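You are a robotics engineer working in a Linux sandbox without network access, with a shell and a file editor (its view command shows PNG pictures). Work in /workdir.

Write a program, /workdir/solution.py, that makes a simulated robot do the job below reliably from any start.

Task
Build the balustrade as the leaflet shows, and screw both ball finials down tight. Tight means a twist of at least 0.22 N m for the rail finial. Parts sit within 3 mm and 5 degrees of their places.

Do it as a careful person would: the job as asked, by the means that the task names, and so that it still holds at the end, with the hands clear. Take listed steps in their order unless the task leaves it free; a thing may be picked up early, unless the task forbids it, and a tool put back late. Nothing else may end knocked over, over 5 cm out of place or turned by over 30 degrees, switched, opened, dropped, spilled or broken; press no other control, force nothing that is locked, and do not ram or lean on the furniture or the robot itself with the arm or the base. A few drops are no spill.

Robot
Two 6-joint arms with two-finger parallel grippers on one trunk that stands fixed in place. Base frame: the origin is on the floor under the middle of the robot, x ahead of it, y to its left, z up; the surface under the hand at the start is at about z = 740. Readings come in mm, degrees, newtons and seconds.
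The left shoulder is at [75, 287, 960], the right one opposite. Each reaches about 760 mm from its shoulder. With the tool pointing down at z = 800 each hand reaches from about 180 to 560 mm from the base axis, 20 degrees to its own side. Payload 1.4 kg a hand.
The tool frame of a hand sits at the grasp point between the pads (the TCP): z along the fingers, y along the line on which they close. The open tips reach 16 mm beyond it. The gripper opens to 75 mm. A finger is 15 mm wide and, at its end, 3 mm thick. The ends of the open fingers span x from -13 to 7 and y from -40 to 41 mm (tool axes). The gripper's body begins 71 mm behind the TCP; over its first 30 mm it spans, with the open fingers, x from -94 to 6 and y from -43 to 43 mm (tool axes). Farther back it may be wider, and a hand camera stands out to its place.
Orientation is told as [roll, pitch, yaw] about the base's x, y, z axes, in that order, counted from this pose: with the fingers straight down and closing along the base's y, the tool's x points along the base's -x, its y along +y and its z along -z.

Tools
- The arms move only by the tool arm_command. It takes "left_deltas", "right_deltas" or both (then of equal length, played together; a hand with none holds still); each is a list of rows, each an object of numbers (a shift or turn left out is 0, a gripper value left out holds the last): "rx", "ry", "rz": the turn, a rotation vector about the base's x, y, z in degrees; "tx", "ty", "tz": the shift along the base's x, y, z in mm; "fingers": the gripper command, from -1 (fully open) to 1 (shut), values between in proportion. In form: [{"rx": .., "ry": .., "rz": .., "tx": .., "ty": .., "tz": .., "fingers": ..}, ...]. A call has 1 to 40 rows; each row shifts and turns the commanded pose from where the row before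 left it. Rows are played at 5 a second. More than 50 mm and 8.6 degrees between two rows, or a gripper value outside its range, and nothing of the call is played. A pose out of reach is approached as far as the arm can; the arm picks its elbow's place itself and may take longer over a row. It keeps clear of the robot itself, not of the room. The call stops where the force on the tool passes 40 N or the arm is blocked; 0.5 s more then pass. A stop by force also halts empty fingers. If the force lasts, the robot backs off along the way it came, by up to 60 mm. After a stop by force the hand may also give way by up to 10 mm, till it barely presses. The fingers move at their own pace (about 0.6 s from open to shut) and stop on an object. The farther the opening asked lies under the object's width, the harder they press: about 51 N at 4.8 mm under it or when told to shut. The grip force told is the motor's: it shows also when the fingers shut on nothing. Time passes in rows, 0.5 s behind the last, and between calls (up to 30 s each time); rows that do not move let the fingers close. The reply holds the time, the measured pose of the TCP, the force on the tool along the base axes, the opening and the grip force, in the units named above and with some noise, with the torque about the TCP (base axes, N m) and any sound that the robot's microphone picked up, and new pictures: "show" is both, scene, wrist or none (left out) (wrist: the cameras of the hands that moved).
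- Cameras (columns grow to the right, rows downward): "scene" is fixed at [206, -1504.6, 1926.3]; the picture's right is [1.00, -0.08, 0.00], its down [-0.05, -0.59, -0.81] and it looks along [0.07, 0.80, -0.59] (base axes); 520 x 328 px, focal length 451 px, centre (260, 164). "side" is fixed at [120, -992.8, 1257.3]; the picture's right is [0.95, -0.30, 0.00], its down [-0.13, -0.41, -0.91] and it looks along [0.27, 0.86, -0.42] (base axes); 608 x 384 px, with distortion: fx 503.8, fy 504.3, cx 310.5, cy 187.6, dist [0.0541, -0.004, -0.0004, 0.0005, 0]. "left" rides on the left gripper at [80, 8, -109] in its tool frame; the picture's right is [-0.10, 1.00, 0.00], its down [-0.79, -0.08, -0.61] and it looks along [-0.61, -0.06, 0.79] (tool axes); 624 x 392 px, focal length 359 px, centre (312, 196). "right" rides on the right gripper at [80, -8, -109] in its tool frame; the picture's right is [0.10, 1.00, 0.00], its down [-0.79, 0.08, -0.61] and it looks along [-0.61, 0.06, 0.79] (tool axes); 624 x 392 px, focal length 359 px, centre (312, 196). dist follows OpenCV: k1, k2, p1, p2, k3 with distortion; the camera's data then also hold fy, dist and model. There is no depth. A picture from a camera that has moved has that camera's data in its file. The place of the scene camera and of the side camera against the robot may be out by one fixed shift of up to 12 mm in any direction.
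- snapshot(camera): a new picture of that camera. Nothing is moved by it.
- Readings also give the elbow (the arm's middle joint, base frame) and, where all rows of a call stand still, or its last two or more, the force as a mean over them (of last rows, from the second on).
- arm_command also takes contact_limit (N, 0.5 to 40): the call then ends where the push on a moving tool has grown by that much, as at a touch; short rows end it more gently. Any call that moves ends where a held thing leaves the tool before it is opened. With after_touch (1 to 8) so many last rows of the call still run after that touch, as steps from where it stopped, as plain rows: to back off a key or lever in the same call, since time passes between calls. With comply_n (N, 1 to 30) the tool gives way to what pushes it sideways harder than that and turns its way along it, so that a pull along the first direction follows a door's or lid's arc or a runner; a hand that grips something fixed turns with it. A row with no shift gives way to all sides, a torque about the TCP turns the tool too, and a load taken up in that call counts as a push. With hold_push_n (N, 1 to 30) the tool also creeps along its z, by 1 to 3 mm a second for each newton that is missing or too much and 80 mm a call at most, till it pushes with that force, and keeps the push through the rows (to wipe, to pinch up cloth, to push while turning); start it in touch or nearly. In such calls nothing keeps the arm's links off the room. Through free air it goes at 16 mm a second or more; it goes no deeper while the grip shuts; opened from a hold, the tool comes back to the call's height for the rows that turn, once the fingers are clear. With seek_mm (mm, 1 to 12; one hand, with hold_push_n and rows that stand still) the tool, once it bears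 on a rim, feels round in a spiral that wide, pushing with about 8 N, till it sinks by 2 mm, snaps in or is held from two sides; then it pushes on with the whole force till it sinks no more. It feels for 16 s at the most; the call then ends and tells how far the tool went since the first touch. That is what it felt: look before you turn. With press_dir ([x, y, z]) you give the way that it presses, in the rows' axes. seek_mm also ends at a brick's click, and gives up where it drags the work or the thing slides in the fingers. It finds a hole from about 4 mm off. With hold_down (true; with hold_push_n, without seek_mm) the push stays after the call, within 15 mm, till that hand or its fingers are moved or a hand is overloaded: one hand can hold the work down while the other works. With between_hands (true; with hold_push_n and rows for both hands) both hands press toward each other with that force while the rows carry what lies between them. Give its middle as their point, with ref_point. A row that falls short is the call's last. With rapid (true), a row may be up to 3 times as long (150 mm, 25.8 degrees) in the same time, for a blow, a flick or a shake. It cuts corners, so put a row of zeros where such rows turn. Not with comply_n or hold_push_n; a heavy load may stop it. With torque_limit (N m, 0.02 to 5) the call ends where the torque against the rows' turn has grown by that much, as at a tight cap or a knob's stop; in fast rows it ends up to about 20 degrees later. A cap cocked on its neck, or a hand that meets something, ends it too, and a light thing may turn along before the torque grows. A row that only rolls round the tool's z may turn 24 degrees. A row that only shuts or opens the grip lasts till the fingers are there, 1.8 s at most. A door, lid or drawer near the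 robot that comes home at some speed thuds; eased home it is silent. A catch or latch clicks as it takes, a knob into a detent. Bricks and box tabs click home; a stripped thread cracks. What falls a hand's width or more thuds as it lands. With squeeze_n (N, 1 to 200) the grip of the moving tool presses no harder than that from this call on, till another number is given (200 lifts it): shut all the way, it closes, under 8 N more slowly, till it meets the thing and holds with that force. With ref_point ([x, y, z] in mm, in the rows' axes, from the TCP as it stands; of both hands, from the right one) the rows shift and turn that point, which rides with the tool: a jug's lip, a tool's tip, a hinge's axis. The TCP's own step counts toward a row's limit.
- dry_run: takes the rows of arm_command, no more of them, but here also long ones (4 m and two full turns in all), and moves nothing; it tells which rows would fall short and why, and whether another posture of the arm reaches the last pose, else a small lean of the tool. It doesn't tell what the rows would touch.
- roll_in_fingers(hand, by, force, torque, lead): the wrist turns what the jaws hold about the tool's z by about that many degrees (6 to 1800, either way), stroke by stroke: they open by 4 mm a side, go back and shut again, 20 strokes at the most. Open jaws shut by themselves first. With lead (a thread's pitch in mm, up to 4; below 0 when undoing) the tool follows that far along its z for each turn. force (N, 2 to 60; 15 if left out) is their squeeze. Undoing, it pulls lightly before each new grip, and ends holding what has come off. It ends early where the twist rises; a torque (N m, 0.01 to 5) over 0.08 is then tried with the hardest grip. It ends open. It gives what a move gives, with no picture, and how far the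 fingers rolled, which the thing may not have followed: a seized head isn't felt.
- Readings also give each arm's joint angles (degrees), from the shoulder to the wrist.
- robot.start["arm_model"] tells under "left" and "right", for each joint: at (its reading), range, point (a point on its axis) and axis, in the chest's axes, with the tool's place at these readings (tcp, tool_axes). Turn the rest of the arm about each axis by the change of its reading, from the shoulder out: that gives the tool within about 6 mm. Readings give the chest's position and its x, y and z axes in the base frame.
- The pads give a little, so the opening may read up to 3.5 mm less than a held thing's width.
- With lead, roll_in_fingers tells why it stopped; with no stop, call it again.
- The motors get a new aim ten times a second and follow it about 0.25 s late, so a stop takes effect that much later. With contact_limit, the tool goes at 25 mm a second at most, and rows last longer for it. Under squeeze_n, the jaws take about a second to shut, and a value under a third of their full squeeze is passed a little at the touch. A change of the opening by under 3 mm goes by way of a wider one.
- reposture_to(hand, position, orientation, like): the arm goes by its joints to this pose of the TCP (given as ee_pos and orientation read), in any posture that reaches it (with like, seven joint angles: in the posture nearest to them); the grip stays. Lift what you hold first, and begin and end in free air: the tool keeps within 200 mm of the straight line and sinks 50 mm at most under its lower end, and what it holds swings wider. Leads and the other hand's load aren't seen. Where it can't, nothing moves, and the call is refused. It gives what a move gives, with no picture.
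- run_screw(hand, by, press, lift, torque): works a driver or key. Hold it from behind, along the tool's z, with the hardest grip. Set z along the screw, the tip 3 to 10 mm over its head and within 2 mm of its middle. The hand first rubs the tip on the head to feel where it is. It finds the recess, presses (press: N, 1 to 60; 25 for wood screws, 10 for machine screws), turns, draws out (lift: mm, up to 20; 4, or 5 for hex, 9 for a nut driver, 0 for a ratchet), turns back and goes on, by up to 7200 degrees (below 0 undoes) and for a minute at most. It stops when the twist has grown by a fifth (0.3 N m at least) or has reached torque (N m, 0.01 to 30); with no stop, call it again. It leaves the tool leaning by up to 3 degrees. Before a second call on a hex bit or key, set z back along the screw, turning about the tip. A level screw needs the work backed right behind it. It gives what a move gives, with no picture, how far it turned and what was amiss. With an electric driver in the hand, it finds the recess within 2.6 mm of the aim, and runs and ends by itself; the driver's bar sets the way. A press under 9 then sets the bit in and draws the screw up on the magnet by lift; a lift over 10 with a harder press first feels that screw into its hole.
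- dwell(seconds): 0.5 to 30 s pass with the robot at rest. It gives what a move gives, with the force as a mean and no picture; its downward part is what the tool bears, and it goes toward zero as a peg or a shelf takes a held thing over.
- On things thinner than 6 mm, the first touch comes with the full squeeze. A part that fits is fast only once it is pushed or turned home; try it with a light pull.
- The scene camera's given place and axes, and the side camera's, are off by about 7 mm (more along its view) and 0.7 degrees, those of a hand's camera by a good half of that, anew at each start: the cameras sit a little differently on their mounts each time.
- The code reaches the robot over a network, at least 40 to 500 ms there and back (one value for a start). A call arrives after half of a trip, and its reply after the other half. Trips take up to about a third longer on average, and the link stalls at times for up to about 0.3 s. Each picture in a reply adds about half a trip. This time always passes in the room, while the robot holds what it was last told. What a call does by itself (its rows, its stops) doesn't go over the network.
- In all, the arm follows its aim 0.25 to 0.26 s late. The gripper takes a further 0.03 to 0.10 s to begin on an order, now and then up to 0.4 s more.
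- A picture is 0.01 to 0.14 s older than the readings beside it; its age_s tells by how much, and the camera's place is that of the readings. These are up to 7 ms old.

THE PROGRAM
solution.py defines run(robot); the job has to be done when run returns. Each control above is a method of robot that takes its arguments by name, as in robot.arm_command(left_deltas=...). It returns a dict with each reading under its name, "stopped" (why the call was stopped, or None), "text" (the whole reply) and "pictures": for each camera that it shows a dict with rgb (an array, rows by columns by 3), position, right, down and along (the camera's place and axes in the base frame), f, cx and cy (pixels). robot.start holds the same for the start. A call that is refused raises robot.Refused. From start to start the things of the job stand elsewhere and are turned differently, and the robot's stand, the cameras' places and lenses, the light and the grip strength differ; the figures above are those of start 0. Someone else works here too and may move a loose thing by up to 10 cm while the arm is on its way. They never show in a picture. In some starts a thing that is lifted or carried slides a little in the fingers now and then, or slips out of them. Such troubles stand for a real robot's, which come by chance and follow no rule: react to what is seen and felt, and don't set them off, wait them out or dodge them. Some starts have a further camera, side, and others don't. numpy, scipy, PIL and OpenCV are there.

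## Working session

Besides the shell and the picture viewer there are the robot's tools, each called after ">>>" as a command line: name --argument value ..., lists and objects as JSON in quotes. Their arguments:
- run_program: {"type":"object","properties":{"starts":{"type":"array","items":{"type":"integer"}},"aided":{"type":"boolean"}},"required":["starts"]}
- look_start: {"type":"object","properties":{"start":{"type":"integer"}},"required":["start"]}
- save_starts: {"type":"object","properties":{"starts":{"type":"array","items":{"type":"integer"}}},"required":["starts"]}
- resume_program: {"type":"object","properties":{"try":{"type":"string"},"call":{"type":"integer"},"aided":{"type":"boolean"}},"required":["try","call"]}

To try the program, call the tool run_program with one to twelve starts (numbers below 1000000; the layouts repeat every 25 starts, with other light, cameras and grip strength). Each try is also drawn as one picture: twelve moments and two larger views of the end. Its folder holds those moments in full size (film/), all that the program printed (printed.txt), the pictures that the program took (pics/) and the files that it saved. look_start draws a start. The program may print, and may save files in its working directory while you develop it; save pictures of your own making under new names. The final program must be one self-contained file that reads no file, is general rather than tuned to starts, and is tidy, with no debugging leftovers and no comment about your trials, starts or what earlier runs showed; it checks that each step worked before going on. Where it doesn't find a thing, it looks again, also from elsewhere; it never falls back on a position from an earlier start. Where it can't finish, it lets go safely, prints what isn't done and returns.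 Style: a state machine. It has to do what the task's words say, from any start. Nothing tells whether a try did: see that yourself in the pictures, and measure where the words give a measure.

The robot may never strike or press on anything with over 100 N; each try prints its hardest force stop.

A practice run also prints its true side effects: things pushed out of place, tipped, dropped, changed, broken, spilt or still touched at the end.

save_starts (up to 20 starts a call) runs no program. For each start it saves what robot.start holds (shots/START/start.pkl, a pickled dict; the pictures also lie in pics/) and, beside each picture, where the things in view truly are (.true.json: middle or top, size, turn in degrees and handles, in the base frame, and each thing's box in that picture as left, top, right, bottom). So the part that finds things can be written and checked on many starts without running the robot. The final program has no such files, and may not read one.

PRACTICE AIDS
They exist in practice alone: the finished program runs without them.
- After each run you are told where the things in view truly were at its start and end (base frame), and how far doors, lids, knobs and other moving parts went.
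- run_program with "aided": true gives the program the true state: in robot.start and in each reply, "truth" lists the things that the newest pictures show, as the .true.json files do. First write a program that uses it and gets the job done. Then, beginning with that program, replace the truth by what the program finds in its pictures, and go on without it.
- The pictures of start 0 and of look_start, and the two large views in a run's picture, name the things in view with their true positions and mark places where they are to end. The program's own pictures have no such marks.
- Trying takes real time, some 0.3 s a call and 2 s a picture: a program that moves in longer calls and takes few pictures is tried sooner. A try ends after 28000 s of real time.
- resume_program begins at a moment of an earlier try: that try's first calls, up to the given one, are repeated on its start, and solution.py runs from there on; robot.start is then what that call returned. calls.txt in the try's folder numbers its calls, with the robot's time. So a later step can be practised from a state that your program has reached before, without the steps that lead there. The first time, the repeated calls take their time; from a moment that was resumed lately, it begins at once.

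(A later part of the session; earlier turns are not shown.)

```bash
cd /workdir; ls; wc -l src/*; cat lib.py
```

```text
crop.py
dbg.py
dev.py
e4.py
e5.py
e6.py
ev.py
fake.py
fix.py
furn.py
kin.py
lab
label.py
lib.py
mont.py
net
nn.py
off.py
old
pack.py
patch.py
pics
prof.py
refit.py
rp.py
runs
scene.py
shots
solution.py
src
start0
t.py
train.py
v
   123 src/10_geometry.py
   143 src/20_kinematics.py
   226 src/30_arm.py
   136 src/40_parts.py
   172 src/50_eye.py
   266 src/60_chart.py
   100 src/62_floor.py
   192 src/65_scene.py
   240 src/70_planner.py
   100 src/72_towing.py
    91 src/75_lookout.py
   196 src/78_hands.py
   199 src/85_job.py
  2184 total
"""the solution's sources, with float weights from FINDER and GAUGE"""
import os;os.environ['OPENBLAS_NUM_THREADS']='1'
import glob,pickle,sys,time,json,nn
for _f in sorted(glob.glob('/workdir/src/[1-8]*.py')): exec(compile(open(_f).read(),_f,'exec'))
np.set_printoptions(precision=2,suppress=True,linewidth=170)
def unpack_weights(name): return getattr(nn,name.title()).split(np.load(os.environ.get(name.upper(),f'/workdir/net/{name}.npy')))
```

```bash
cd /workdir; cat src/10_geometry.py src/20_kinematics.py src/30_arm.py
```

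```text
import base64
import lzma
from contextlib import suppress
from dataclasses import dataclass, field, replace
from enum import Enum, auto

import cv2
import numpy as np
from scipy.optimize import linear_sum_assignment
from scipy.spatial import cKDTree
from scipy.spatial.transform import Rotation

cv2.setNumThreads(1)


class Trouble(Exception):
    """A step did not work; the state machine decides what to do next."""


class NoWay(Trouble):
    """No clear way was found, and nothing has moved."""


# ---------------------------------------------------------------- geometry

EX, EY, UP = np.eye(3)
FLAT = EX + EY
TABLE_Z, BOARD_Z = 740.0, 755.0
TOOL_DOWN = np.diag([-1.0, 1.0, -1.0])


def norm(v):
    return np.linalg.norm(v, axis=-1)


def unit(v):
    return v / np.maximum(norm(v), 1e-9)[..., None]


def angle_between(a, b):
    return np.degrees(np.arccos(np.clip(np.sum(unit(a) * unit(b), -1), -1, 1)))


def heading(v):
    return np.degrees(np.arctan2(v[..., 1], v[..., 0]))


def turn(vector):
    return Rotation.from_rotvec(np.radians(vector)).as_matrix()


def turn_vector(matrix):
    return np.degrees(Rotation.from_matrix(matrix).as_rotvec())


def about(axis, degrees):
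    """Turns about coordinate axis 0, 1 or 2, for any array of angles."""
    c, s = np.cos(np.radians(degrees)), np.sin(np.radians(degrees))
    i, j = (axis + 1) % 3, (axis + 2) % 3
    matrix = np.zeros(np.shape(degrees) + (3, 3))
    matrix[..., axis, axis] = 1
    matrix[..., i, i] = matrix[..., j, j] = c
    matrix[..., j, i], matrix[..., i, j] = s, -s
    return matrix


def apply(matrix, v):
    return (matrix @ np.asarray(v, float)[..., None])[..., 0]


def inverse(matrix):
    return np.swapaxes(matrix, -1, -2)


def turn_onto(axis, start=UP):
    """The smallest turn that takes one direction to another."""
    across = np.cross(start, axis)
    return turn(angle_between(start, axis) * (unit(across) if norm(across) > 1e-6 else EX))


def riding(lever):
    """How a point at the end of a lever moves as the lever's root shifts (mm) and turns (degrees)."""
    return np.c_[np.eye(3), np.radians(np.cross(lever, np.eye(3)))]


def tool_axes(azimuth, lean):
    """Fingers down, leaning so that they point ahead along the azimuth."""
    return about(2, azimuth) @ about(1, -np.asarray(lean, float)) @ TOOL_DOWN


@dataclass
class Solid:
    """A box whose upright edges are rounded; a cylinder where the radius fills it."""
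    centre: np.ndarray
    half: tuple
    radius: float = 0.0
    axes: np.ndarray = field(default_factory=lambda: np.eye(3))

    def distance(self, points):
        d = np.abs((points - self.centre) @ self.axes) - self.half
        x, y, z = d[..., 0] + self.radius, d[..., 1] + self.radius, d[..., 2]
        side = np.hypot(np.maximum(x, 0), np.maximum(y, 0)) + np.minimum(np.maximum(x, y), 0) - self.radius
        return np.hypot(np.maximum(side, 0), np.maximum(z, 0)) + np.minimum(np.maximum(side, z), 0)


def cylinder(centre, radius, height, axis=UP):
    return Solid(np.asarray(centre, float), (radius, radius, height / 2), radius, turn_onto(axis))


def clearance(balls, solids, enough=40.0):
    """Least distance to the solids for each set of balls (x, y, z, radius); capped at `enough`."""
    x, y, z, radii = np.moveaxis(balls, -1, 0).reshape(4, -1).astype(np.float32)
    least, reach = np.full(len(radii), enough, np.float32), radii + np.float32(enough)
    for solid in solids:
        middle, half = solid.centre.tolist(), (np.abs(solid.axes) @ solid.half).tolist()
        near = np.flatnonzero(np.abs(z - middle[2]) < half[2] + reach)
        for axis, values in ((1, y), (0, x)):
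            near = near[np.abs(values[near] - middle[axis]) < half[axis] + reach[near]]
        if len(near):
            least[near] = np.minimum(least[near], solid.distance(np.c_[x[near], y[near], z[near]]) - radii[near])
    return least.reshape(balls.shape[:-1]).min(-1).astype(float)


# ---------------------------------------------------------------- the arms' build

SIDES = {"left": 1, "right": -1}
JOINT_AXES = (2, 1, 1, 1, 0, 2)
LINKS = np.array([[20, 0, 0], [0, 0, 264], [245, 0, 60], [0, 0, -74], [0, 0, 0], [-44, 0, -166.3]])
JOINT_LOW = np.array([-148.0, -88, -58, -178, -88, -118])
JOINT_HIGH = np.array([148.0, 118, 85, -2, 88, 118])
FRICTION = np.array([0.35, 0.8, 0.95, 0.9, 1.05, 1.03])    # degrees by which a moving joint trails its command
SAG = np.array([0, 0, 0.3, -0.1, 0.08, 0])
LASH = np.array([-0.15, -0.05, -0.03, -0.06, -0.16, -0.2])
STIFFNESS = np.array([1.4, 1.4, 1.4, 0.175, 0.175, 0.175])  # N m per degree
CAMERA_AXES = Rotation.from_matrix([[-0.0974, -0.787, -0.6093], [0.9953, -0.0772, -0.0595],
                                    [-0.0002, -0.6121, 0.7908]]).as_matrix()
CAMERA_PLACE = np.array([80.0, 7.9, -109.9])
FULL_GAP = 75.0
TRUEST_POSE = np.array([0.0, 30, -7, -23, 0, 0])            # where the tool's place is read without error

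# Balls (x, y, z, radius) that fill a hand, in tool axes; a finger's y counts from its inner face.
FINGER_BALLS = np.array(
    [[x, thick / 2, z, max(thick / 2, 2.5)]
     for z, back, thick, count in [(13.5, -2, 3, 2), (8, -7, 4, 3), (1, -13, 5, 3), (-7, -17, 6, 3), (-16, -22, 8, 3),
                                   (-28, -30, 13, 3), (-42, -46, 19, 3), (-58, -94, 24, 5)]
     for x in np.linspace(back + max(thick / 2, 2.5), 7.5 - max(thick / 2, 2.5), count)])
PALM_BALLS = np.array(
    [[x, y, -78, 12] for x in (-84, -64, -44, -24, -4) for y in (-33, -11, 11, 33)]
    + [[-44, 0, z, 31] for z in (-105, -135, -165)] + [[-78, 0, -98, 20]]
    + [[x, x / 11, -123, 8] for x in (-5, 10, 25, 40, 55)] + [[87, 8, -121, 21]], float)
ROBOT_BODY = [Solid(np.array([-20.0, 0, 862]), (175, 425, 38)), cylinder([-120, 0, 1300], 45, 800),
              cylinder([60, 300, 950], 55, 130), cylinder([60, -300, 950], 55, 130)]


class Build:
    """One arm's kinematics, with the errors of its joint readings, its camera's mount and its stand."""

    # joint offsets, camera shift and turn, stand shift and turn, joint flex per N m, offsets that pass with the posture
    USUAL = np.r_[0, 0.05, 0.1, 0, 0, 0.5, np.zeros(10), -0.9, 0, 0, 0.04, 0.08, 0.37, 0.62, np.zeros(7)]
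    SPREAD = np.r_[0.45, 0.35, 0.3, 2.7, 1.6, 2, 3, 2.2, 4, 0.3, 0.3, 0.3, 0.8, 0.8, 0.6, 0.15, 0.3, 1e-3,
                   1e-3, 0.01, 0.02, 0.08, 0.08, 1e-3, 0.09, 0.08, 0.08, 0.13, 0.13, 0.15]

    def __init__(self, side, errors=USUAL):
        self.side, self.errors, self.offsets = side, errors, errors[:6]
        mirror = np.diag([1.0, side, 1.0])
        self.camera_place = mirror @ CAMERA_PLACE + errors[6:9]
        self.camera_axes = mirror @ CAMERA_AXES @ np.diag([side, 1.0, 1.0]) @ turn(errors[9:12])
        self.root, self.root_axes = np.array([60.0, 300.0 * side, 960.0]), np.eye(3)
        ideal = self.chain(TRUEST_POSE)[0][6]
        self.root_axes = turn(errors[15:18])
        self.root = self.root + ideal - self.tool(TRUEST_POSE)[0] + errors[12:15]
        self.offsets = errors[:6] + errors[24:]

    def chain(self, angles):
        """Places and axes of the six joints and of the tool, for true joint angles."""
        place, axes = np.broadcast_to(self.root, angles.shape[:-1] + (3,)), self.root_axes
        places, frames = [place], []
        for j in range(6):
            axes = axes @ about(JOINT_AXES[j], angles[..., j])
            place = place + axes @ LINKS[j]
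            places.append(place)
            frames.append(axes)
        return places, frames + [axes @ TOOL_DOWN]

    def misreading(self, joints, way=0.0):
        """True minus read joint angles: a fixed offset, bending under the arm's weight, and backlash."""
        places, frames = self.chain(joints)
        weights = [((places[1] + places[2]) / 2, 1.47), ((places[2] + places[3]) / 2, 0.98),
                   ((places[3] + places[4]) / 2, 0.47), (places[4] - 20 * frames[4][..., 2], 0.4),
                   (places[6] + frames[6] @ [-44, 0, -100], 0.7)]
        torque = np.zeros(joints.shape)
        for j in range(1, 5):
            lever = sum(mass * (place - places[j]) for place, mass in weights[j - 1:])
            axis = frames[j][..., JOINT_AXES[j]]
            torque[..., j] = 9.81e-3 * (lever[..., 0] * axis[..., 1] - lever[..., 1] * axis[..., 0])
        return self.offsets + self.errors[18:24] * torque + LASH * way

    def tool(self, joints, way=0.0):
        places, frames = self.chain(joints + self.misreading(joints, way))
        return places[6], frames[6]

    def camera(self, joints, way=0.0):
        place, axes = self.tool(joints, way)
        return place + axes @ self.camera_place, axes @ self.camera_axes

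    def slopes(self, joints):
        """How the tool and the camera shift (mm) and turn (degrees) with each of the errors."""
        builds = [self] + [Build(self.side, self.errors + nudge) for nudge in 1e-3 * np.eye(len(self.errors))]
        place, axes = map(np.array, zip(*[build.tool(joints) for build in builds]))
        eye = place + apply(axes, [build.camera_place for build in builds])
        eye_axes = axes @ [build.camera_axes for build in builds]
        return [1e3 * np.c_[p[1:] - p[0], turn_vector(a[1:] @ a[0].T)].T for p, a in ((place, axes), (eye, eye_axes))]

    def solve(self, place, axes):
        """The joint readings that put the tool at a pose; NaN where it is out of reach."""
        wrist = (place - 44 * axes[..., 0] - 166.3 * axes[..., 2] - self.root) @ self.root_axes
        yaw = heading(wrist)
        m = about(2, -yaw) @ self.root_axes.T @ axes @ TOOL_DOWN
        pitch = np.arctan2(m[..., 0, 2], m[..., 2, 2])
        out = np.hypot(wrist[..., 0], wrist[..., 1]) - 20 + 74 * np.sin(pitch)
        up = wrist[..., 2] + 74 * np.cos(pitch)
        span, upper, fore = np.hypot(out, up), 264.0, np.hypot(245, 60)
        with np.errstate(invalid="ignore"):
            shoulder = np.arctan2(out, up) - np.arccos((upper ** 2 + span ** 2 - fore ** 2) / (2 * upper * span))
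            elbow = np.arccos((span ** 2 - upper ** 2 - fore ** 2) / (2 * upper * fore)) - np.arctan2(245, 60)
        angles = np.degrees(np.stack([np.radians(yaw), shoulder, elbow, pitch - shoulder - elbow,
                                      np.arcsin(np.clip(-m[..., 1, 2], -1, 1)),
                                      np.arctan2(m[..., 1, 0], m[..., 1, 1])], -1))
        return angles - self.misreading(angles)

    def jacobian(self, joints):
        """Tool motion (m and rad) per radian of each joint."""
        places, frames = self.chain(joints)
        axes = np.array([frames[j][:, JOINT_AXES[j]] for j in range(6)])
        return np.vstack([np.cross(axes, places[6] - np.array(places[:6])).T / 1000, axes.T])

    def balls(self, joints, gap, load=()):
        """Balls that fill the hand, its load and the arm, for each row of joints; the fingers come first."""
        places, frames = self.chain(joints + self.misreading(joints))
        finger = FINGER_BALLS + [0, gap / 2, 0, 0]
        hand = np.vstack([finger, finger * [1, -1, 1, 1], PALM_BALLS * [1, self.side, 1, 1], np.reshape(load, (-1, 4))])
        arm = [(places[4] + 55 * frames[3][..., 0], 38), (places[4] + 30 * frames[3][..., 2], 36), (places[3], 40)]
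        arm += [(places[3] + share * (places[2] - places[3]), 38) for share in (0.2, 0.4, 0.6, 0.8, 1.0)]
        centres = np.concatenate([places[6][:, None] + hand[:, :3] @ inverse(frames[6]),
                                  np.stack([centre for centre, _ in arm], 1)], 1)
        radii = np.r_[hand[:, 3], [radius for _, radius in arm]]
        return np.concatenate([centres, np.broadcast_to(radii[:, None], centres.shape[:2] + (1,))], -1)


def joint_room(joints):
    """Degrees to the nearest end of a joint's range; negative out of reach."""
    return np.nan_to_num(np.minimum(joints - JOINT_LOW, JOINT_HIGH - joints).min(-1), nan=-99.0)


IDEAL = {name: Build(side, 0 * Build.USUAL) for name, side in SIDES.items()}


def read_joints(reply, name):
    """Joint readings in this program's convention, sharpened by the finer reading of the tool's place."""
    q, side = reply[name + "_joint angles"], SIDES[name]
    joints = np.array([-side * q[0], q[1], q[3] - 90, q[4] - 90, side * (q[5] - 90), side * q[6]])
    jacobian = IDEAL[name].jacobian(joints)[:3] * np.radians(1000)
    miss = reply[name + "_ee_pos"] - IDEAL[name].tool(joints)[0]
    return joints + jacobian.T @ np.linalg.solve(jacobian @ jacobian.T + 9 * np.eye(3), miss)


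# ---------------------------------------------------------------- moving an arm

RANDOM = np.random.default_rng(0)
OPEN, SHUT = -1.0, 1.0


def fingers_for(gap):
    return float(np.clip(1 - 2 * gap / FULL_GAP, OPEN, SHUT))


@dataclass(eq=False)
class View:
    """A hand camera's picture, with the joint readings it was taken at."""
    arm: "Arm"
    rgb: np.ndarray
    focal: float
    joints: np.ndarray
    way: np.ndarray
    surfaces: np.ndarray = None
    slopes: dict = None

    def camera(self):
        return self.arm.build.camera(self.joints, self.way)

    def lens(self, shrink=1):
        rows, columns = np.array(self.rgb.shape[:2]) / shrink
        return np.array([[self.focal / shrink, 0, (columns - 1) / 2], [0, self.focal / shrink, (rows - 1) / 2], [0, 0, 1]])

    def shows(self, ray, margin):
        """Whether a direction in the camera's axes lies in the picture, by this many pixels."""
        return (np.abs(ray[:2]) * self.focal < (self.lens()[:2, 2] - margin) * ray[2]).all()

    def bareness(self):
        """For each cell of the picture, how surely it shows the bench or its furniture."""
        return self.surfaces[..., 1:5].sum(2)

    def bare_at(self, point):
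        """Whether the picture shows nothing but bench where a thing at this point would appear."""
        place, axes = self.camera()
        seen = (point - place) @ axes
        pixels = (seen + 4 * np.vstack([EX, EY, -EX, -EY])) @ self.lens(4).T
        cells = np.clip(np.round(pixels[:, 1::-1] / pixels[:, 2:]), 0, np.array(self.surfaces.shape[:2]) - 1)
        return self.shows(seen, 15) and self.bareness()[tuple(cells.astype(int).T)].min() > 0.7


class Arm:
    """Plans in joint space, and leads the soft joints by as much as their friction holds them back."""

    def __init__(self, robot, name):
        self.robot, self.name, self.build = robot, name, Build(SIDES[name])
        self.other = None
        self.held = None        # the part in the fingers, in tool axes
        self.weight = 0.0       # N that the arm bears of it
        self.way, self.trim = np.zeros(6), np.zeros(6)
        self.note(robot.start)
        self.command, self.goal = self.joints.copy(), self.joints.copy()

    def note(self, reply):
        self.joints, self.gap = read_joints(reply, self.name), reply[self.name + "_finger_gap"]
        return reply

    def load(self):
        return self.held.balls() if self.held else ()

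    def leaning(self):
        """The side of its backlash on which each joint rests."""
        return np.clip((self.command - self.joints) / 0.5, -1, 1)

    def pose(self):
        return self.build.tool(self.joints, self.leaning())

    def aimed_pose(self):
        return self.build.tool(self.goal)

    def picture(self):
        shot = self.play([self.command], show="wrist")["pictures"][self.name]
        return View(self, shot["rgb"], shot["f"], self.joints, self.leaning())

    def anchor(self):
        """Commands the pose the arm is in, after a call that left the commanded pose unknown."""
        place, axes = IDEAL[self.name].tool(self.joints)
        self.command, self.goal, self.trim = self.joints.copy(), self.joints.copy(), np.zeros(6)
        with suppress(self.robot.Refused):
            self.note(self.robot.reposture_to(
                hand=self.name, position=place.tolist(),
                orientation=Rotation.from_matrix(axes @ TOOL_DOWN).as_euler("xyz", degrees=True).tolist()))

    def play(self, commands, fingers=None, rest=0, **options):
        """Sends joint commands as rows of tool motion."""
        path = np.vstack([self.command, commands])
        places, axes = IDEAL[self.name].tool(path)
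        counts = 1 + np.maximum(norm(np.diff(places, axis=0)) / 46, norm(turn_vector(axes[1:] @ inverse(axes[:-1]))) / 8)
        path = np.vstack([path[0]] + [np.linspace(a, b, int(n) + 1)[1:] for a, b, n in zip(path, path[1:], counts)])
        path = np.vstack([path] + [path[-1]] * rest)
        places, axes = IDEAL[self.name].tool(path)
        steps = np.c_[np.diff(places, axis=0), turn_vector(axes[1:] @ inverse(axes[:-1]))]
        rows = [dict(zip(("tx", "ty", "tz", "rx", "ry", "rz"), step)) for step in steps.tolist()]
        if fingers is not None:
            rows[0]["fingers"] = float(fingers)
        for first in range(0, len(rows), 40):
            reply = self.note(self.robot.arm_command(**{self.name + "_deltas": rows[first:first + 40]}, **options))
            self.command = path[min(first + 40, len(rows))]
            if reply["stopped"] or "out of reach" in reply["text"]:
                self.anchor()
                raise Trouble(f"the {self.name} arm was held up: {reply['stopped'] or 'out of reach'}")
        return reply

    def follow(self, goals, push=0.0, **options):
        """Takes the joints through these readings; `push` is a force (N) for the tool to press with."""
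        if joint_room(goals).min() < -2:
            raise NoWay(f"the {self.name} arm cannot go that way")
        force, commands = push + self.weight * UP, []
        for goal in goals:
            self.way = np.where(np.abs(goal - self.goal) > 0.03, np.sign(goal - self.goal), self.way)
            self.goal = goal
            extra = self.build.jacobian(goal)[:3].T @ force / STIFFNESS if force.any() else 0
            commands.append(goal + FRICTION * self.way - SAG + self.trim + extra)
        return self.play(np.clip(commands, JOINT_LOW - [0, 0, 6, 0, 0, 0], JOINT_HIGH), **options)

    def slide(self, place, axes=None, step=12.0, **options):
        """A straight move of the tool, `step` mm a row."""
        start, start_axes = self.aimed_pose()
        twist = np.zeros(3) if axes is None else turn_vector(axes @ start_axes.T)
        shares = np.linspace(0, 1, 2 + int(max(norm(place - start) / step, norm(twist) / 4)))[1:, None]
        return self.follow(self.build.solve(start + shares * (place - start), turn(shares * twist) @ start_axes), **options)

    def settle(self, place, axes, back, tolerance=0.8, tries=5):
        """Comes in from `back` again and again, with the command trimmed each time, until the tool rests on the spot."""
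        goal = self.build.solve(place, axes)
        run_up = goal - self.build.solve(place + back, axes)
        way = np.where(run_up < 0, -1.0, 1.0)
        swing = way * np.maximum(0.8 - np.abs(run_up), 0)
        path = (goal - np.outer([1, 1, 1, 0.75, 0.5, 0.25, 0.1, 0], run_up)
                - np.outer([0, 1, 1, 0.5, 0, 0, 0, 0], swing))
        along = unit(back)
        for attempt in range(tries):
            self.follow(path, rest=1)
            miss = self.pose()[0] - place
            if norm(miss - miss @ along * along) < tolerance and abs(miss @ along) < 2 * tolerance:
                break
            if attempt + 1 < tries:
                self.trim = np.clip(self.trim + (0.9 if attempt == 0 else 0.6) * self.shortfall(), -5, 5)
        return miss

    def shortfall(self):
        return self.goal - self.joints - LASH * self.leaning()

    def grip(self, fingers, **options):
        self.play([self.command], fingers=fingers, **options)
        return self.gap

    def open_to(self, gap):
        return self.grip(fingers_for(gap))

    def relax(self, **options):
        """Takes the pose that the arm is in as its goal, so that it presses on nothing."""
        self.way, self.trim = np.zeros(6), np.zeros(6)
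        self.goal = self.joints.copy()
        self.follow(self.goal[None], **options)

    def body(self):
        return self.build.balls(self.joints[None], self.gap, self.load())[0]

    def room(self, joints, solids, gap=None):
        """Clearance of the arm from the solids, the robot's body and the other arm, for each row of joints."""
        balls = self.build.balls(joints, self.gap if gap is None else gap, self.load())
        return np.minimum(clearance(balls, solids + ROBOT_BODY), self.room_from_other(balls))

    def room_from_other(self, balls):
        least, theirs = np.full(len(balls), 100.0), self.other.body()
        near = np.flatnonzero((norm(balls[:, -8:, None, :3] - theirs[-8:, :3]).min((1, 2)) < 520))
        for size in np.unique(np.ceil(theirs[:, 3] / 14)) if len(near) else ():
            group = theirs[np.ceil(theirs[:, 3] / 14) == size]
            apart = cKDTree(group[:, :3]).query(balls[near, :, :3], distance_upper_bound=150)[0]
            least[near] = np.minimum(least[near], (apart - balls[near, :, 3]).min(1) - group[:, 3].max() - 5)
        return least

    def travel(self, goal, solids, margin=25.0, gap=None, **options):
        """Moves through free air to a goal in joint space, along the shortest clear curve of many tried."""
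        if joint_room(goal) < 0:
            raise NoWay(f"the {self.name} arm does not reach there")
        start, count = self.goal, 900
        options["fingers"] = None if gap is None else fingers_for(gap)
        s = np.linspace(0, 1, 41)[:, None]
        weights = np.c_[(1 - s) ** 3, 3 * s * (1 - s) ** 2, 3 * s * s * (1 - s), s ** 3]
        bend = (RANDOM.normal(size=(count, 1, 6)) + 0.7 * RANDOM.normal(size=(count, 2, 6))) * [14, 18, 18, 22, 18, 24]
        bend = (bend + [0, -14, -16, 10, 0, 0]) * np.linspace(0, 1.8, count)[:, None, None]
        shares = RANDOM.uniform([-0.1, 0.5], [0.5, 1.1], (count, 2))[..., None]
        shares[0, :, 0] = 1 / 3, 2 / 3
        inner = np.clip(start + shares * (goal - start) + bend, JOINT_LOW + 2, JOINT_HIGH - 2)
        curves = weights @ np.concatenate([np.tile(start, (count, 1, 1)), inner, np.tile(goal, (count, 1, 1))], 1)
        ends = self.room(np.array([start, goal]), solids, gap) - 1
        for batch in np.split(curves, [1, 10] + list(range(40, count, 60))):
            places = self.build.chain(batch)[0][6]
            gone = np.c_[np.zeros(len(batch)), np.cumsum(norm(np.diff(places, axis=1)), axis=1)]
            needed = np.minimum(margin, np.minimum(ends[0] + 0.25 * gone, ends[1] + 0.25 * (gone[:, -1:] - gone)))
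            clear = (self.room(batch.reshape(-1, 6), solids, gap).reshape(gone.shape) >= needed).all(1)
            if clear.any():
                return self.run_along(batch[np.argmin(np.where(clear, gone[:, -1], np.inf))], **options)
        raise NoWay(f"the {self.name} arm finds no clear way")

    def run_along(self, curve, speed=1.0, **options):
        places, axes = self.build.tool(curve)
        rows = np.max([norm(np.diff(places, axis=0)) / 36, norm(turn_vector(axes[1:] @ inverse(axes[:-1]))) / 6.5,
                       np.abs(np.diff(curve, axis=0)).max(1) / 7], axis=0) / speed
        rows *= 1 + np.maximum(-38 - curve[1:, 2], 0) / 14     # a stretched elbow magnifies the force reading
        rows = np.r_[0, np.cumsum(rows + 1e-6)]
        t = np.linspace(0, 1, int(1.2 * rows[-1]) + 3)[1:]
        eased = (0.6 * t + 0.4 * t * t * (3 - 2 * t)) * rows[-1]
        self.trim = np.zeros(6)
        return self.follow(np.column_stack([np.interp(eased, rows, joint) for joint in curve.T]), **options)

    def viewpoints(self, target, distances, spots, solids, margin=25.0):
        """Clear poses from which the camera has the target at one of these spots (tangents off its axis)."""
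        radial = heading(target - self.build.root)
        azimuth, lean, distance, spot = (grid.ravel() for grid in np.meshgrid(
            radial + np.arange(-100, 101, 12.5), np.arange(-20, 71, 10), distances, np.arange(len(spots))))
        axes = tool_axes(azimuth, lean)
        sight = apply(axes @ self.build.camera_axes, unit(np.c_[spots, np.ones(len(spots))])[spot])
        eye = target - sight * distance[:, None]
        joints = self.build.solve(eye - axes @ self.build.camera_place, axes)
        keep = np.flatnonzero(joint_room(joints) > 5)
        keep = keep[self.room(joints[keep], solids) > margin]
        return joints[keep], eye[keep]
```

```bash
cd /workdir; cat src/40_parts.py src/65_scene.py
```

```text
# ---------------------------------------------------------------- the parts and their seats

@dataclass(frozen=True)
class Shape:
    count: int
    radius: float       # half the width at which it is gripped
    height: float
    holds: tuple        # heights over its middle at which the fingers may take it
    reversible: bool    # fits either way up
    weight: float       # N


SHAPES = {
    "cover": Shape(2, 25.0, 18, (-0.5,), False, 0.5),
    "rod": Shape(3, 6.0, 164, (-30, -15, 0, 20, 45), True, 0.5),
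    "sleeve": Shape(2, 11.5, 46, (0, 12), True, 0.3),
    "cup": Shape(1, 19.0, 30, (-5, -2), False, 0.5),
    "urn": Shape(1, 23.0, 62, (4.5,), False, 1.0),
    "bead": Shape(2, 19.5, 33, (0,), True, 0.5),
    "rail": Shape(1, 18.0, 18, (1, 4), False, 5.0),
    "collar": Shape(2, 17.5, 12, (2.5,), True, 0.3),
    "finial": Shape(2, 17.7, 46, (5.3,), False, 0.8),
}
ROUND_KINDS = ("cover", "sleeve", "cup", "bead", "urn", "collar", "finial")
POST_X, HOLE_X, RAIL_LENGTH = 125.0, 60.0, 304.0
BEAM_TOP, ROD_TOP, SHOULDER, STUD_TOP = 40.0, 176.0, 167.0, 209.0    # over the table
BASE_FEATURES = ([("hole", np.array([x, 0, BEAM_TOP])) for x in (-HOLE_X, 0, HOLE_X)]
                 + [(kind, np.array([x, 0, z])) for kind, z in (("shoulder", SHOULDER), ("stud", STUD_TOP))
                    for x in (-POST_X, POST_X)])


@dataclass(eq=False)
class Seat:
    """A part's place: how far along the base, and how high its middle, over the table."""
    step: int
    kind: str
    x: float
    z: float
    top: float          # the part has to come in from over this height
    filled: bool = False
    tight: bool = False

    @property
    def hover(self):
        """Height of the part's middle while it waits to go in."""
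        return self.top + SHAPES[self.kind].height / 2 + 22

    @property
    def entry(self):
        """Height of the part's middle as it meets the close fit."""
        return (SHOULDER if self.kind == "cover" else self.top) + SHAPES[self.kind].height / 2


def leaflet_seats():
    posts, outer = (-POST_X, POST_X), (-HOLE_X, HOLE_X)
    return ([Seat(2, "cover", x, 49, STUD_TOP) for x in posts]
            + [Seat(3, "rod", x, ROD_TOP - 82, BEAM_TOP) for x in (0, *outer)]
            + [Seat(4, "cup", 0, 55, ROD_TOP)] + [Seat(4, "sleeve", x, 63, ROD_TOP) for x in outer]
            + [Seat(5, "urn", 0, 101, ROD_TOP)] + [Seat(5, "bead", x, 102.5, ROD_TOP) for x in outer]
            + [Seat(6, "rail", 0, 176, STUD_TOP)]
            + [Seat(7, "collar", x, 191, STUD_TOP) for x in posts]
            + [Seat(8, "finial", x, 220, STUD_TOP) for x in posts])


@dataclass(eq=False)
class Part:
    """A part at a pose: z runs along its bore, and x along the rail."""
    kind: str
    centre: np.ndarray
    axes: np.ndarray
    marks: tuple = ()

    @property
    def shape(self):
        return SHAPES[self.kind]

    @property
    def tilt(self):
        return angle_between(self.axes[:, 2], UP)

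    def turned(self, matrix):
        return replace(self, axes=self.axes @ matrix)

    def landmarks(self):
        """What the eye sees of it: kind, place and axis of each feature."""
        x, _, z = self.axes.T
        if self.kind == "rod":
            return [("tip", self.centre + end * self.shape.height / 2 * z, end * z) for end in (1, -1)]
        if self.kind == "rail":
            return [("eye", self.centre + end * POST_X * x + self.shape.height / 2 * z, -end * x) for end in (-1, 1)]
        return [(self.kind, self.centre, z)]

    def solid(self):
        shape = self.shape
        if self.kind == "rail":
            return Solid(self.centre, (RAIL_LENGTH / 2, shape.radius, shape.height / 2), 0, self.axes)
        return Solid(self.centre, (shape.radius, shape.radius, shape.height / 2), shape.radius, self.axes)

    def balls(self):
        """Balls that roughly fill it."""
        shape = self.shape
        if self.kind == "rail":
            inside, radius = [[x, y, 0] for x in np.linspace(-143, 143, 14) for y in (-9, 9)], 11
        elif shape.height > 1.5 * shape.radius:
            radius, end = shape.radius, max(shape.height / 2 - shape.radius, 0)
            inside = np.outer(np.linspace(-end, end, 2 + int(end / 7)), UP)
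        else:
            radius = shape.height / 2
            inside = about(2, np.arange(0, 360, 45)) @ [shape.radius - radius, 0, 0]
        return np.c_[self.centre + inside @ self.axes.T, np.full(len(inside), radius)]


@dataclass
class Base:
    """The balustrade's base, standing at x, y and turned by yaw."""
    pose: np.ndarray

    @property
    def axes(self):
        return about(2, self.pose[2])

    def point(self, x, z):
        return np.r_[self.pose[:2], TABLE_Z] + self.axes @ [x, 0, z]

    def seated(self, seat):
        return Part(seat.kind, self.point(seat.x, seat.z), self.axes)

    def footing(self):
        return ([Solid(self.point(0, 24), (158, 27, 16), 0, self.axes)]
                + [Solid(self.point(x, 4), (32, 65, 4), 0, self.axes) for x in (-POST_X, POST_X)])

    def posts(self):
        return [cylinder(self.point(x, top / 2), radius, top)
                for x in (-POST_X, POST_X) for radius, top in ((12, SHOULDER), (4.5, STUD_TOP))]


# ---------------------------------------------------------------- what is known of the bench

TABLE = Solid(np.array([400.0, 0, TABLE_Z - 50]), (1400, 1400, 50))
SHOULDERS = np.array([[60.0, 300], [60, -300]])


def reach_to(points):
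    """Distance over the bench from each of the two shoulders."""
    return norm(np.asarray(points)[..., None, :2] - SHOULDERS)


def squared_up(axis):
    """An axis that is as good as upright, made upright."""
    return UP * np.sign(axis[2]) if abs(axis[2]) > 0.99 else axis


class Scene:
    """Reads the chart's marks as the base and the parts, and keeps track of the furniture and the filled seats."""

    def __init__(self, arms):
        self.arms, self.eye, self.floor, self.chart = arms, Eye(), Floor(), Chart(arms)
        self.seats, self.furniture = leaflet_seats(), {}

    def sightings(self, view):
        return self.eye.read(view, view.camera()[1][2], self.chart.expected(view))

    def absorb(self, view):
        self.chart.absorb(view, self.sightings(view))
        self.floor.absorb(view)
        return view

    def calibrate(self, views):
        """Takes in the first pictures: roughly in several orders, then once more from the most consistent outcome."""
        shots, charts = [(view, self.sightings(view)) for view in views], []
        for _ in range(3):
            charts.append(Chart(self.arms))
            for i in RANDOM.permutation(len(shots)):
                charts[-1].absorb(*shots[i])
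        self.chart = min(charts, key=lambda chart: chart.started)
        self.chart.start_over()
        for view in views:
            self.absorb(view)

    def fit_furniture(self):
        self.furniture = {surface: [solid for pose in self.floor.fit(surface) for solid in furniture(surface, pose)]
                          for surface, piece in PIECES.items() if piece.count}

    def fresh(self, marks):
        """Whether the last picture showed any of these marks."""
        return any(mark.seen == self.chart.pictures for mark in marks)

    @property
    def base(self):
        return next((Base(self.chart.value(mark)) for mark in self.chart.of("base")), None)

    def on_axis(self, point, xs=(-POST_X, -HOLE_X, 0, HOLE_X, POST_X)):
        """Whether a point lies over the base, on the line of a post or a rod."""
        base = self.base
        return bool(base) and point[2] > TABLE_Z + BEAM_TOP and any(norm((point - base.point(x, 0))[:2]) < 10 for x in xs)

    def base_marks(self):
        """The base and all that sits on it."""
        return self.chart.of("base") + [mark for mark in self.chart.of(*SPANS) if self.on_axis(self.chart.value(mark))]

    def loosen_base(self, amount):
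        """Allows for the base having slid, with all that sits on it."""
        self.chart.loosen(self.base_marks(), amount * FLAT, amount / 2 * UP, self.base.point(0, 0))

    def move_base(self, pose):
        """Takes the base to stand at a new pose; what sits on it will be seen anew."""
        mark, *riders = self.base_marks()
        self.chart.drop(*riders)
        self.chart.state[self.chart.slot(mark)] = pose

    def on_line(self, seat, height):
        """A seat's part with its middle at this height; the line follows a rod that leans in its hole."""
        part = replace(self.base.seated(seat), centre=self.base.point(seat.x, height))
        rod = self.occupant(replace(seat, kind="rod")) if seat.top == ROD_TOP else None
        if rod:
            lean = self.chart.value(rod.marks[0]) - self.base.point(seat.x, 0)
            part.centre += lean * FLAT * min(1.0, (height - BEAM_TOP) / (seat.entry - BEAM_TOP))
        return part

    def open_seats(self, kind=None):
        return [seat for seat in self.seats if not seat.filled and kind in (None, seat.kind)]

    def occupant(self, seat):
        """The best-seen part of the seat's kind on the seat's line, at whatever height."""
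        return next((part for part in self.parts(seat.kind) if part.tilt < 20 and self.on_axis(part.centre, [seat.x])), None)

    def parts(self, kind):
        """The parts of a kind outside the hands, the most trusted first."""
        value, parts = self.chart.value, []
        marks = self.chart.of({"rod": "tip", "rail": "eye"}.get(kind, kind))
        while marks:
            mark = marks.pop(0)
            if kind in ROUND_KINDS:
                axis = UP * np.sign(mark.axis()[2]) if mark.levelled else squared_up(mark.axis())
                axis = -axis if SHAPES[kind].reversible and axis[2] < 0 else axis
                parts.append(Part(kind, value(mark), turn_onto(axis), (mark,)))
                continue
            length, inward = (SHAPES["rod"].height, -mark.axis()) if kind == "rod" else (2 * POST_X, mark.axis())
            mate = next((other for other in marks if abs(norm(value(other) - value(mark)) - length) < 10
                         and angle_between(value(other) - value(mark), inward) < 30), None)
            if mate:
                marks.remove(mate)
                ends = sorted((mark, mate), key=lambda end: -value(end)[2])
                along, middle = unit(value(ends[1]) - value(ends[0])), (value(mark) + value(mate)) / 2
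                if kind == "rod":
                    parts.append(Part(kind, middle, turn_onto(-along), tuple(ends)))
                else:
                    axes = about(2, heading(along)) @ about(1, angle_between(along, UP) - 90)
                    parts.append(Part(kind, middle - SHAPES[kind].height / 2 * axes[:, 2], axes, tuple(ends)))
            elif kind == "rod":
                axis = UP if value(mark)[2] > TABLE_Z + 168 else -inward
                parts.append(Part(kind, value(mark) - length / 2 * axis, turn_onto(axis), (mark,)))
        return parts

    def loose(self, kind):
        """The parts of a kind that still wait for a seat; one that hangs over its seat is among them."""
        seats = self.open_seats(kind)
        parts = [part for part in self.parts(kind) if max(mark.credit for mark in part.marks) > 0.45 and (
            not self.on_axis(part.centre) or self.on_axis(part.centre, [seat.x for seat in seats if seat.step == self.step]))]
        return parts[:len(seats) - sum(bool(arm.held) and arm.held.kind == kind for arm in self.arms)]

    @property
    def step(self):
        return min((seat.step for seat in self.open_seats()), default=None)

    def next_seat(self):
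        """The next in the leaflet's order; within a step, the farthest comes first."""
        return min(self.open_seats(), key=lambda seat: (seat.step, -round(self.base.point(seat.x, 0)[0] / 50)))

    def missing(self):
        """The kinds of which not every part is accounted for."""
        held = [arm.held.kind for arm in self.arms if arm.held]
        return [kind for kind in SHAPES if len(self.loose(kind)) + held.count(kind) < len(self.open_seats(kind))]

    def floors(self):
        """What parts rest on."""
        return ([TABLE] + sum((self.furniture.get(surface, []) for surface in ("board", "rest", "holder")), [])
                + (self.base.footing() if self.base else []))

    def fixtures(self):
        base = self.base
        return self.furniture.get("leaflet", []) + (
            base.posts() + [base.seated(seat).solid() for seat in self.seats if seat.filled] if base else [])

    def things(self, without=()):
        """What stands in the way, but for the part with these marks."""
        return self.fixtures() + [part.solid() for kind in SHAPES for part in self.loose(kind)
                                  if not set(part.marks) & set(without)]

    def solids(self, without=()):
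        return self.floors() + self.things(without)

    def refreshed(self, part):
        """The part where its marks now are, turned no more than they demand."""
        if any(mark not in self.chart.marks for mark in part.marks):
            raise Trouble(f"the {part.kind} is no longer where it was")
        old = np.array([point for _, point, _ in part.landmarks()[:len(part.marks)]])
        new = np.array([self.chart.value(mark) for mark in part.marks])
        correction = turn_onto(new[1] - new[0], old[1] - old[0]) if len(new) == 2 else np.eye(3)
        return replace(part, centre=new.mean(0) + correction @ (part.centre - old.mean(0)), axes=correction @ part.axes)

    def marked(self, part, carrier, sigma, credit):
        """The part with new marks in place of its old ones."""
        self.chart.drop(*part.marks)
        marks, buried = [], part.kind == "rod" and not carrier and part.tilt < 20
        for kind, point, axis in part.landmarks()[:1 if buried else 2]:
            marks.append(self.chart.add(Mark(kind, carrier, credit), point, sigma))
            marks[-1].vote(axis, 1.0, 0.3)
        return replace(part, marks=tuple(marks))

    def take_up(self, arm, part):
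        """Notes that a part is now in the hand, where the pads have centred and squared it."""
        place, axes = arm.pose()
        held = axes.T @ part.axes
        held = replace(part, centre=(part.centre - place) @ axes * [1, 0, 1], axes=turn_onto(EY, held[:, 1]) @ held)
        arm.held = self.marked(held, arm, 0.3, 1.0)
        self.allow_sliding(arm, 1.0)

    def allow_sliding(self, arm, amount):
        self.chart.loosen(arm.held.marks, amount * np.array([0.7, 0.1, 0.7]), [0.3, amount, 0.3], 5 * UP)

    def let_go(self, arm, lands=None):
        """Notes that the hand is empty, and where its part should have come to rest."""
        self.chart.drop(*arm.held.marks)
        arm.held, arm.weight = None, 0.0
        return lands and self.marked(replace(lands, marks=()), None, 2.0, 0.5)
```

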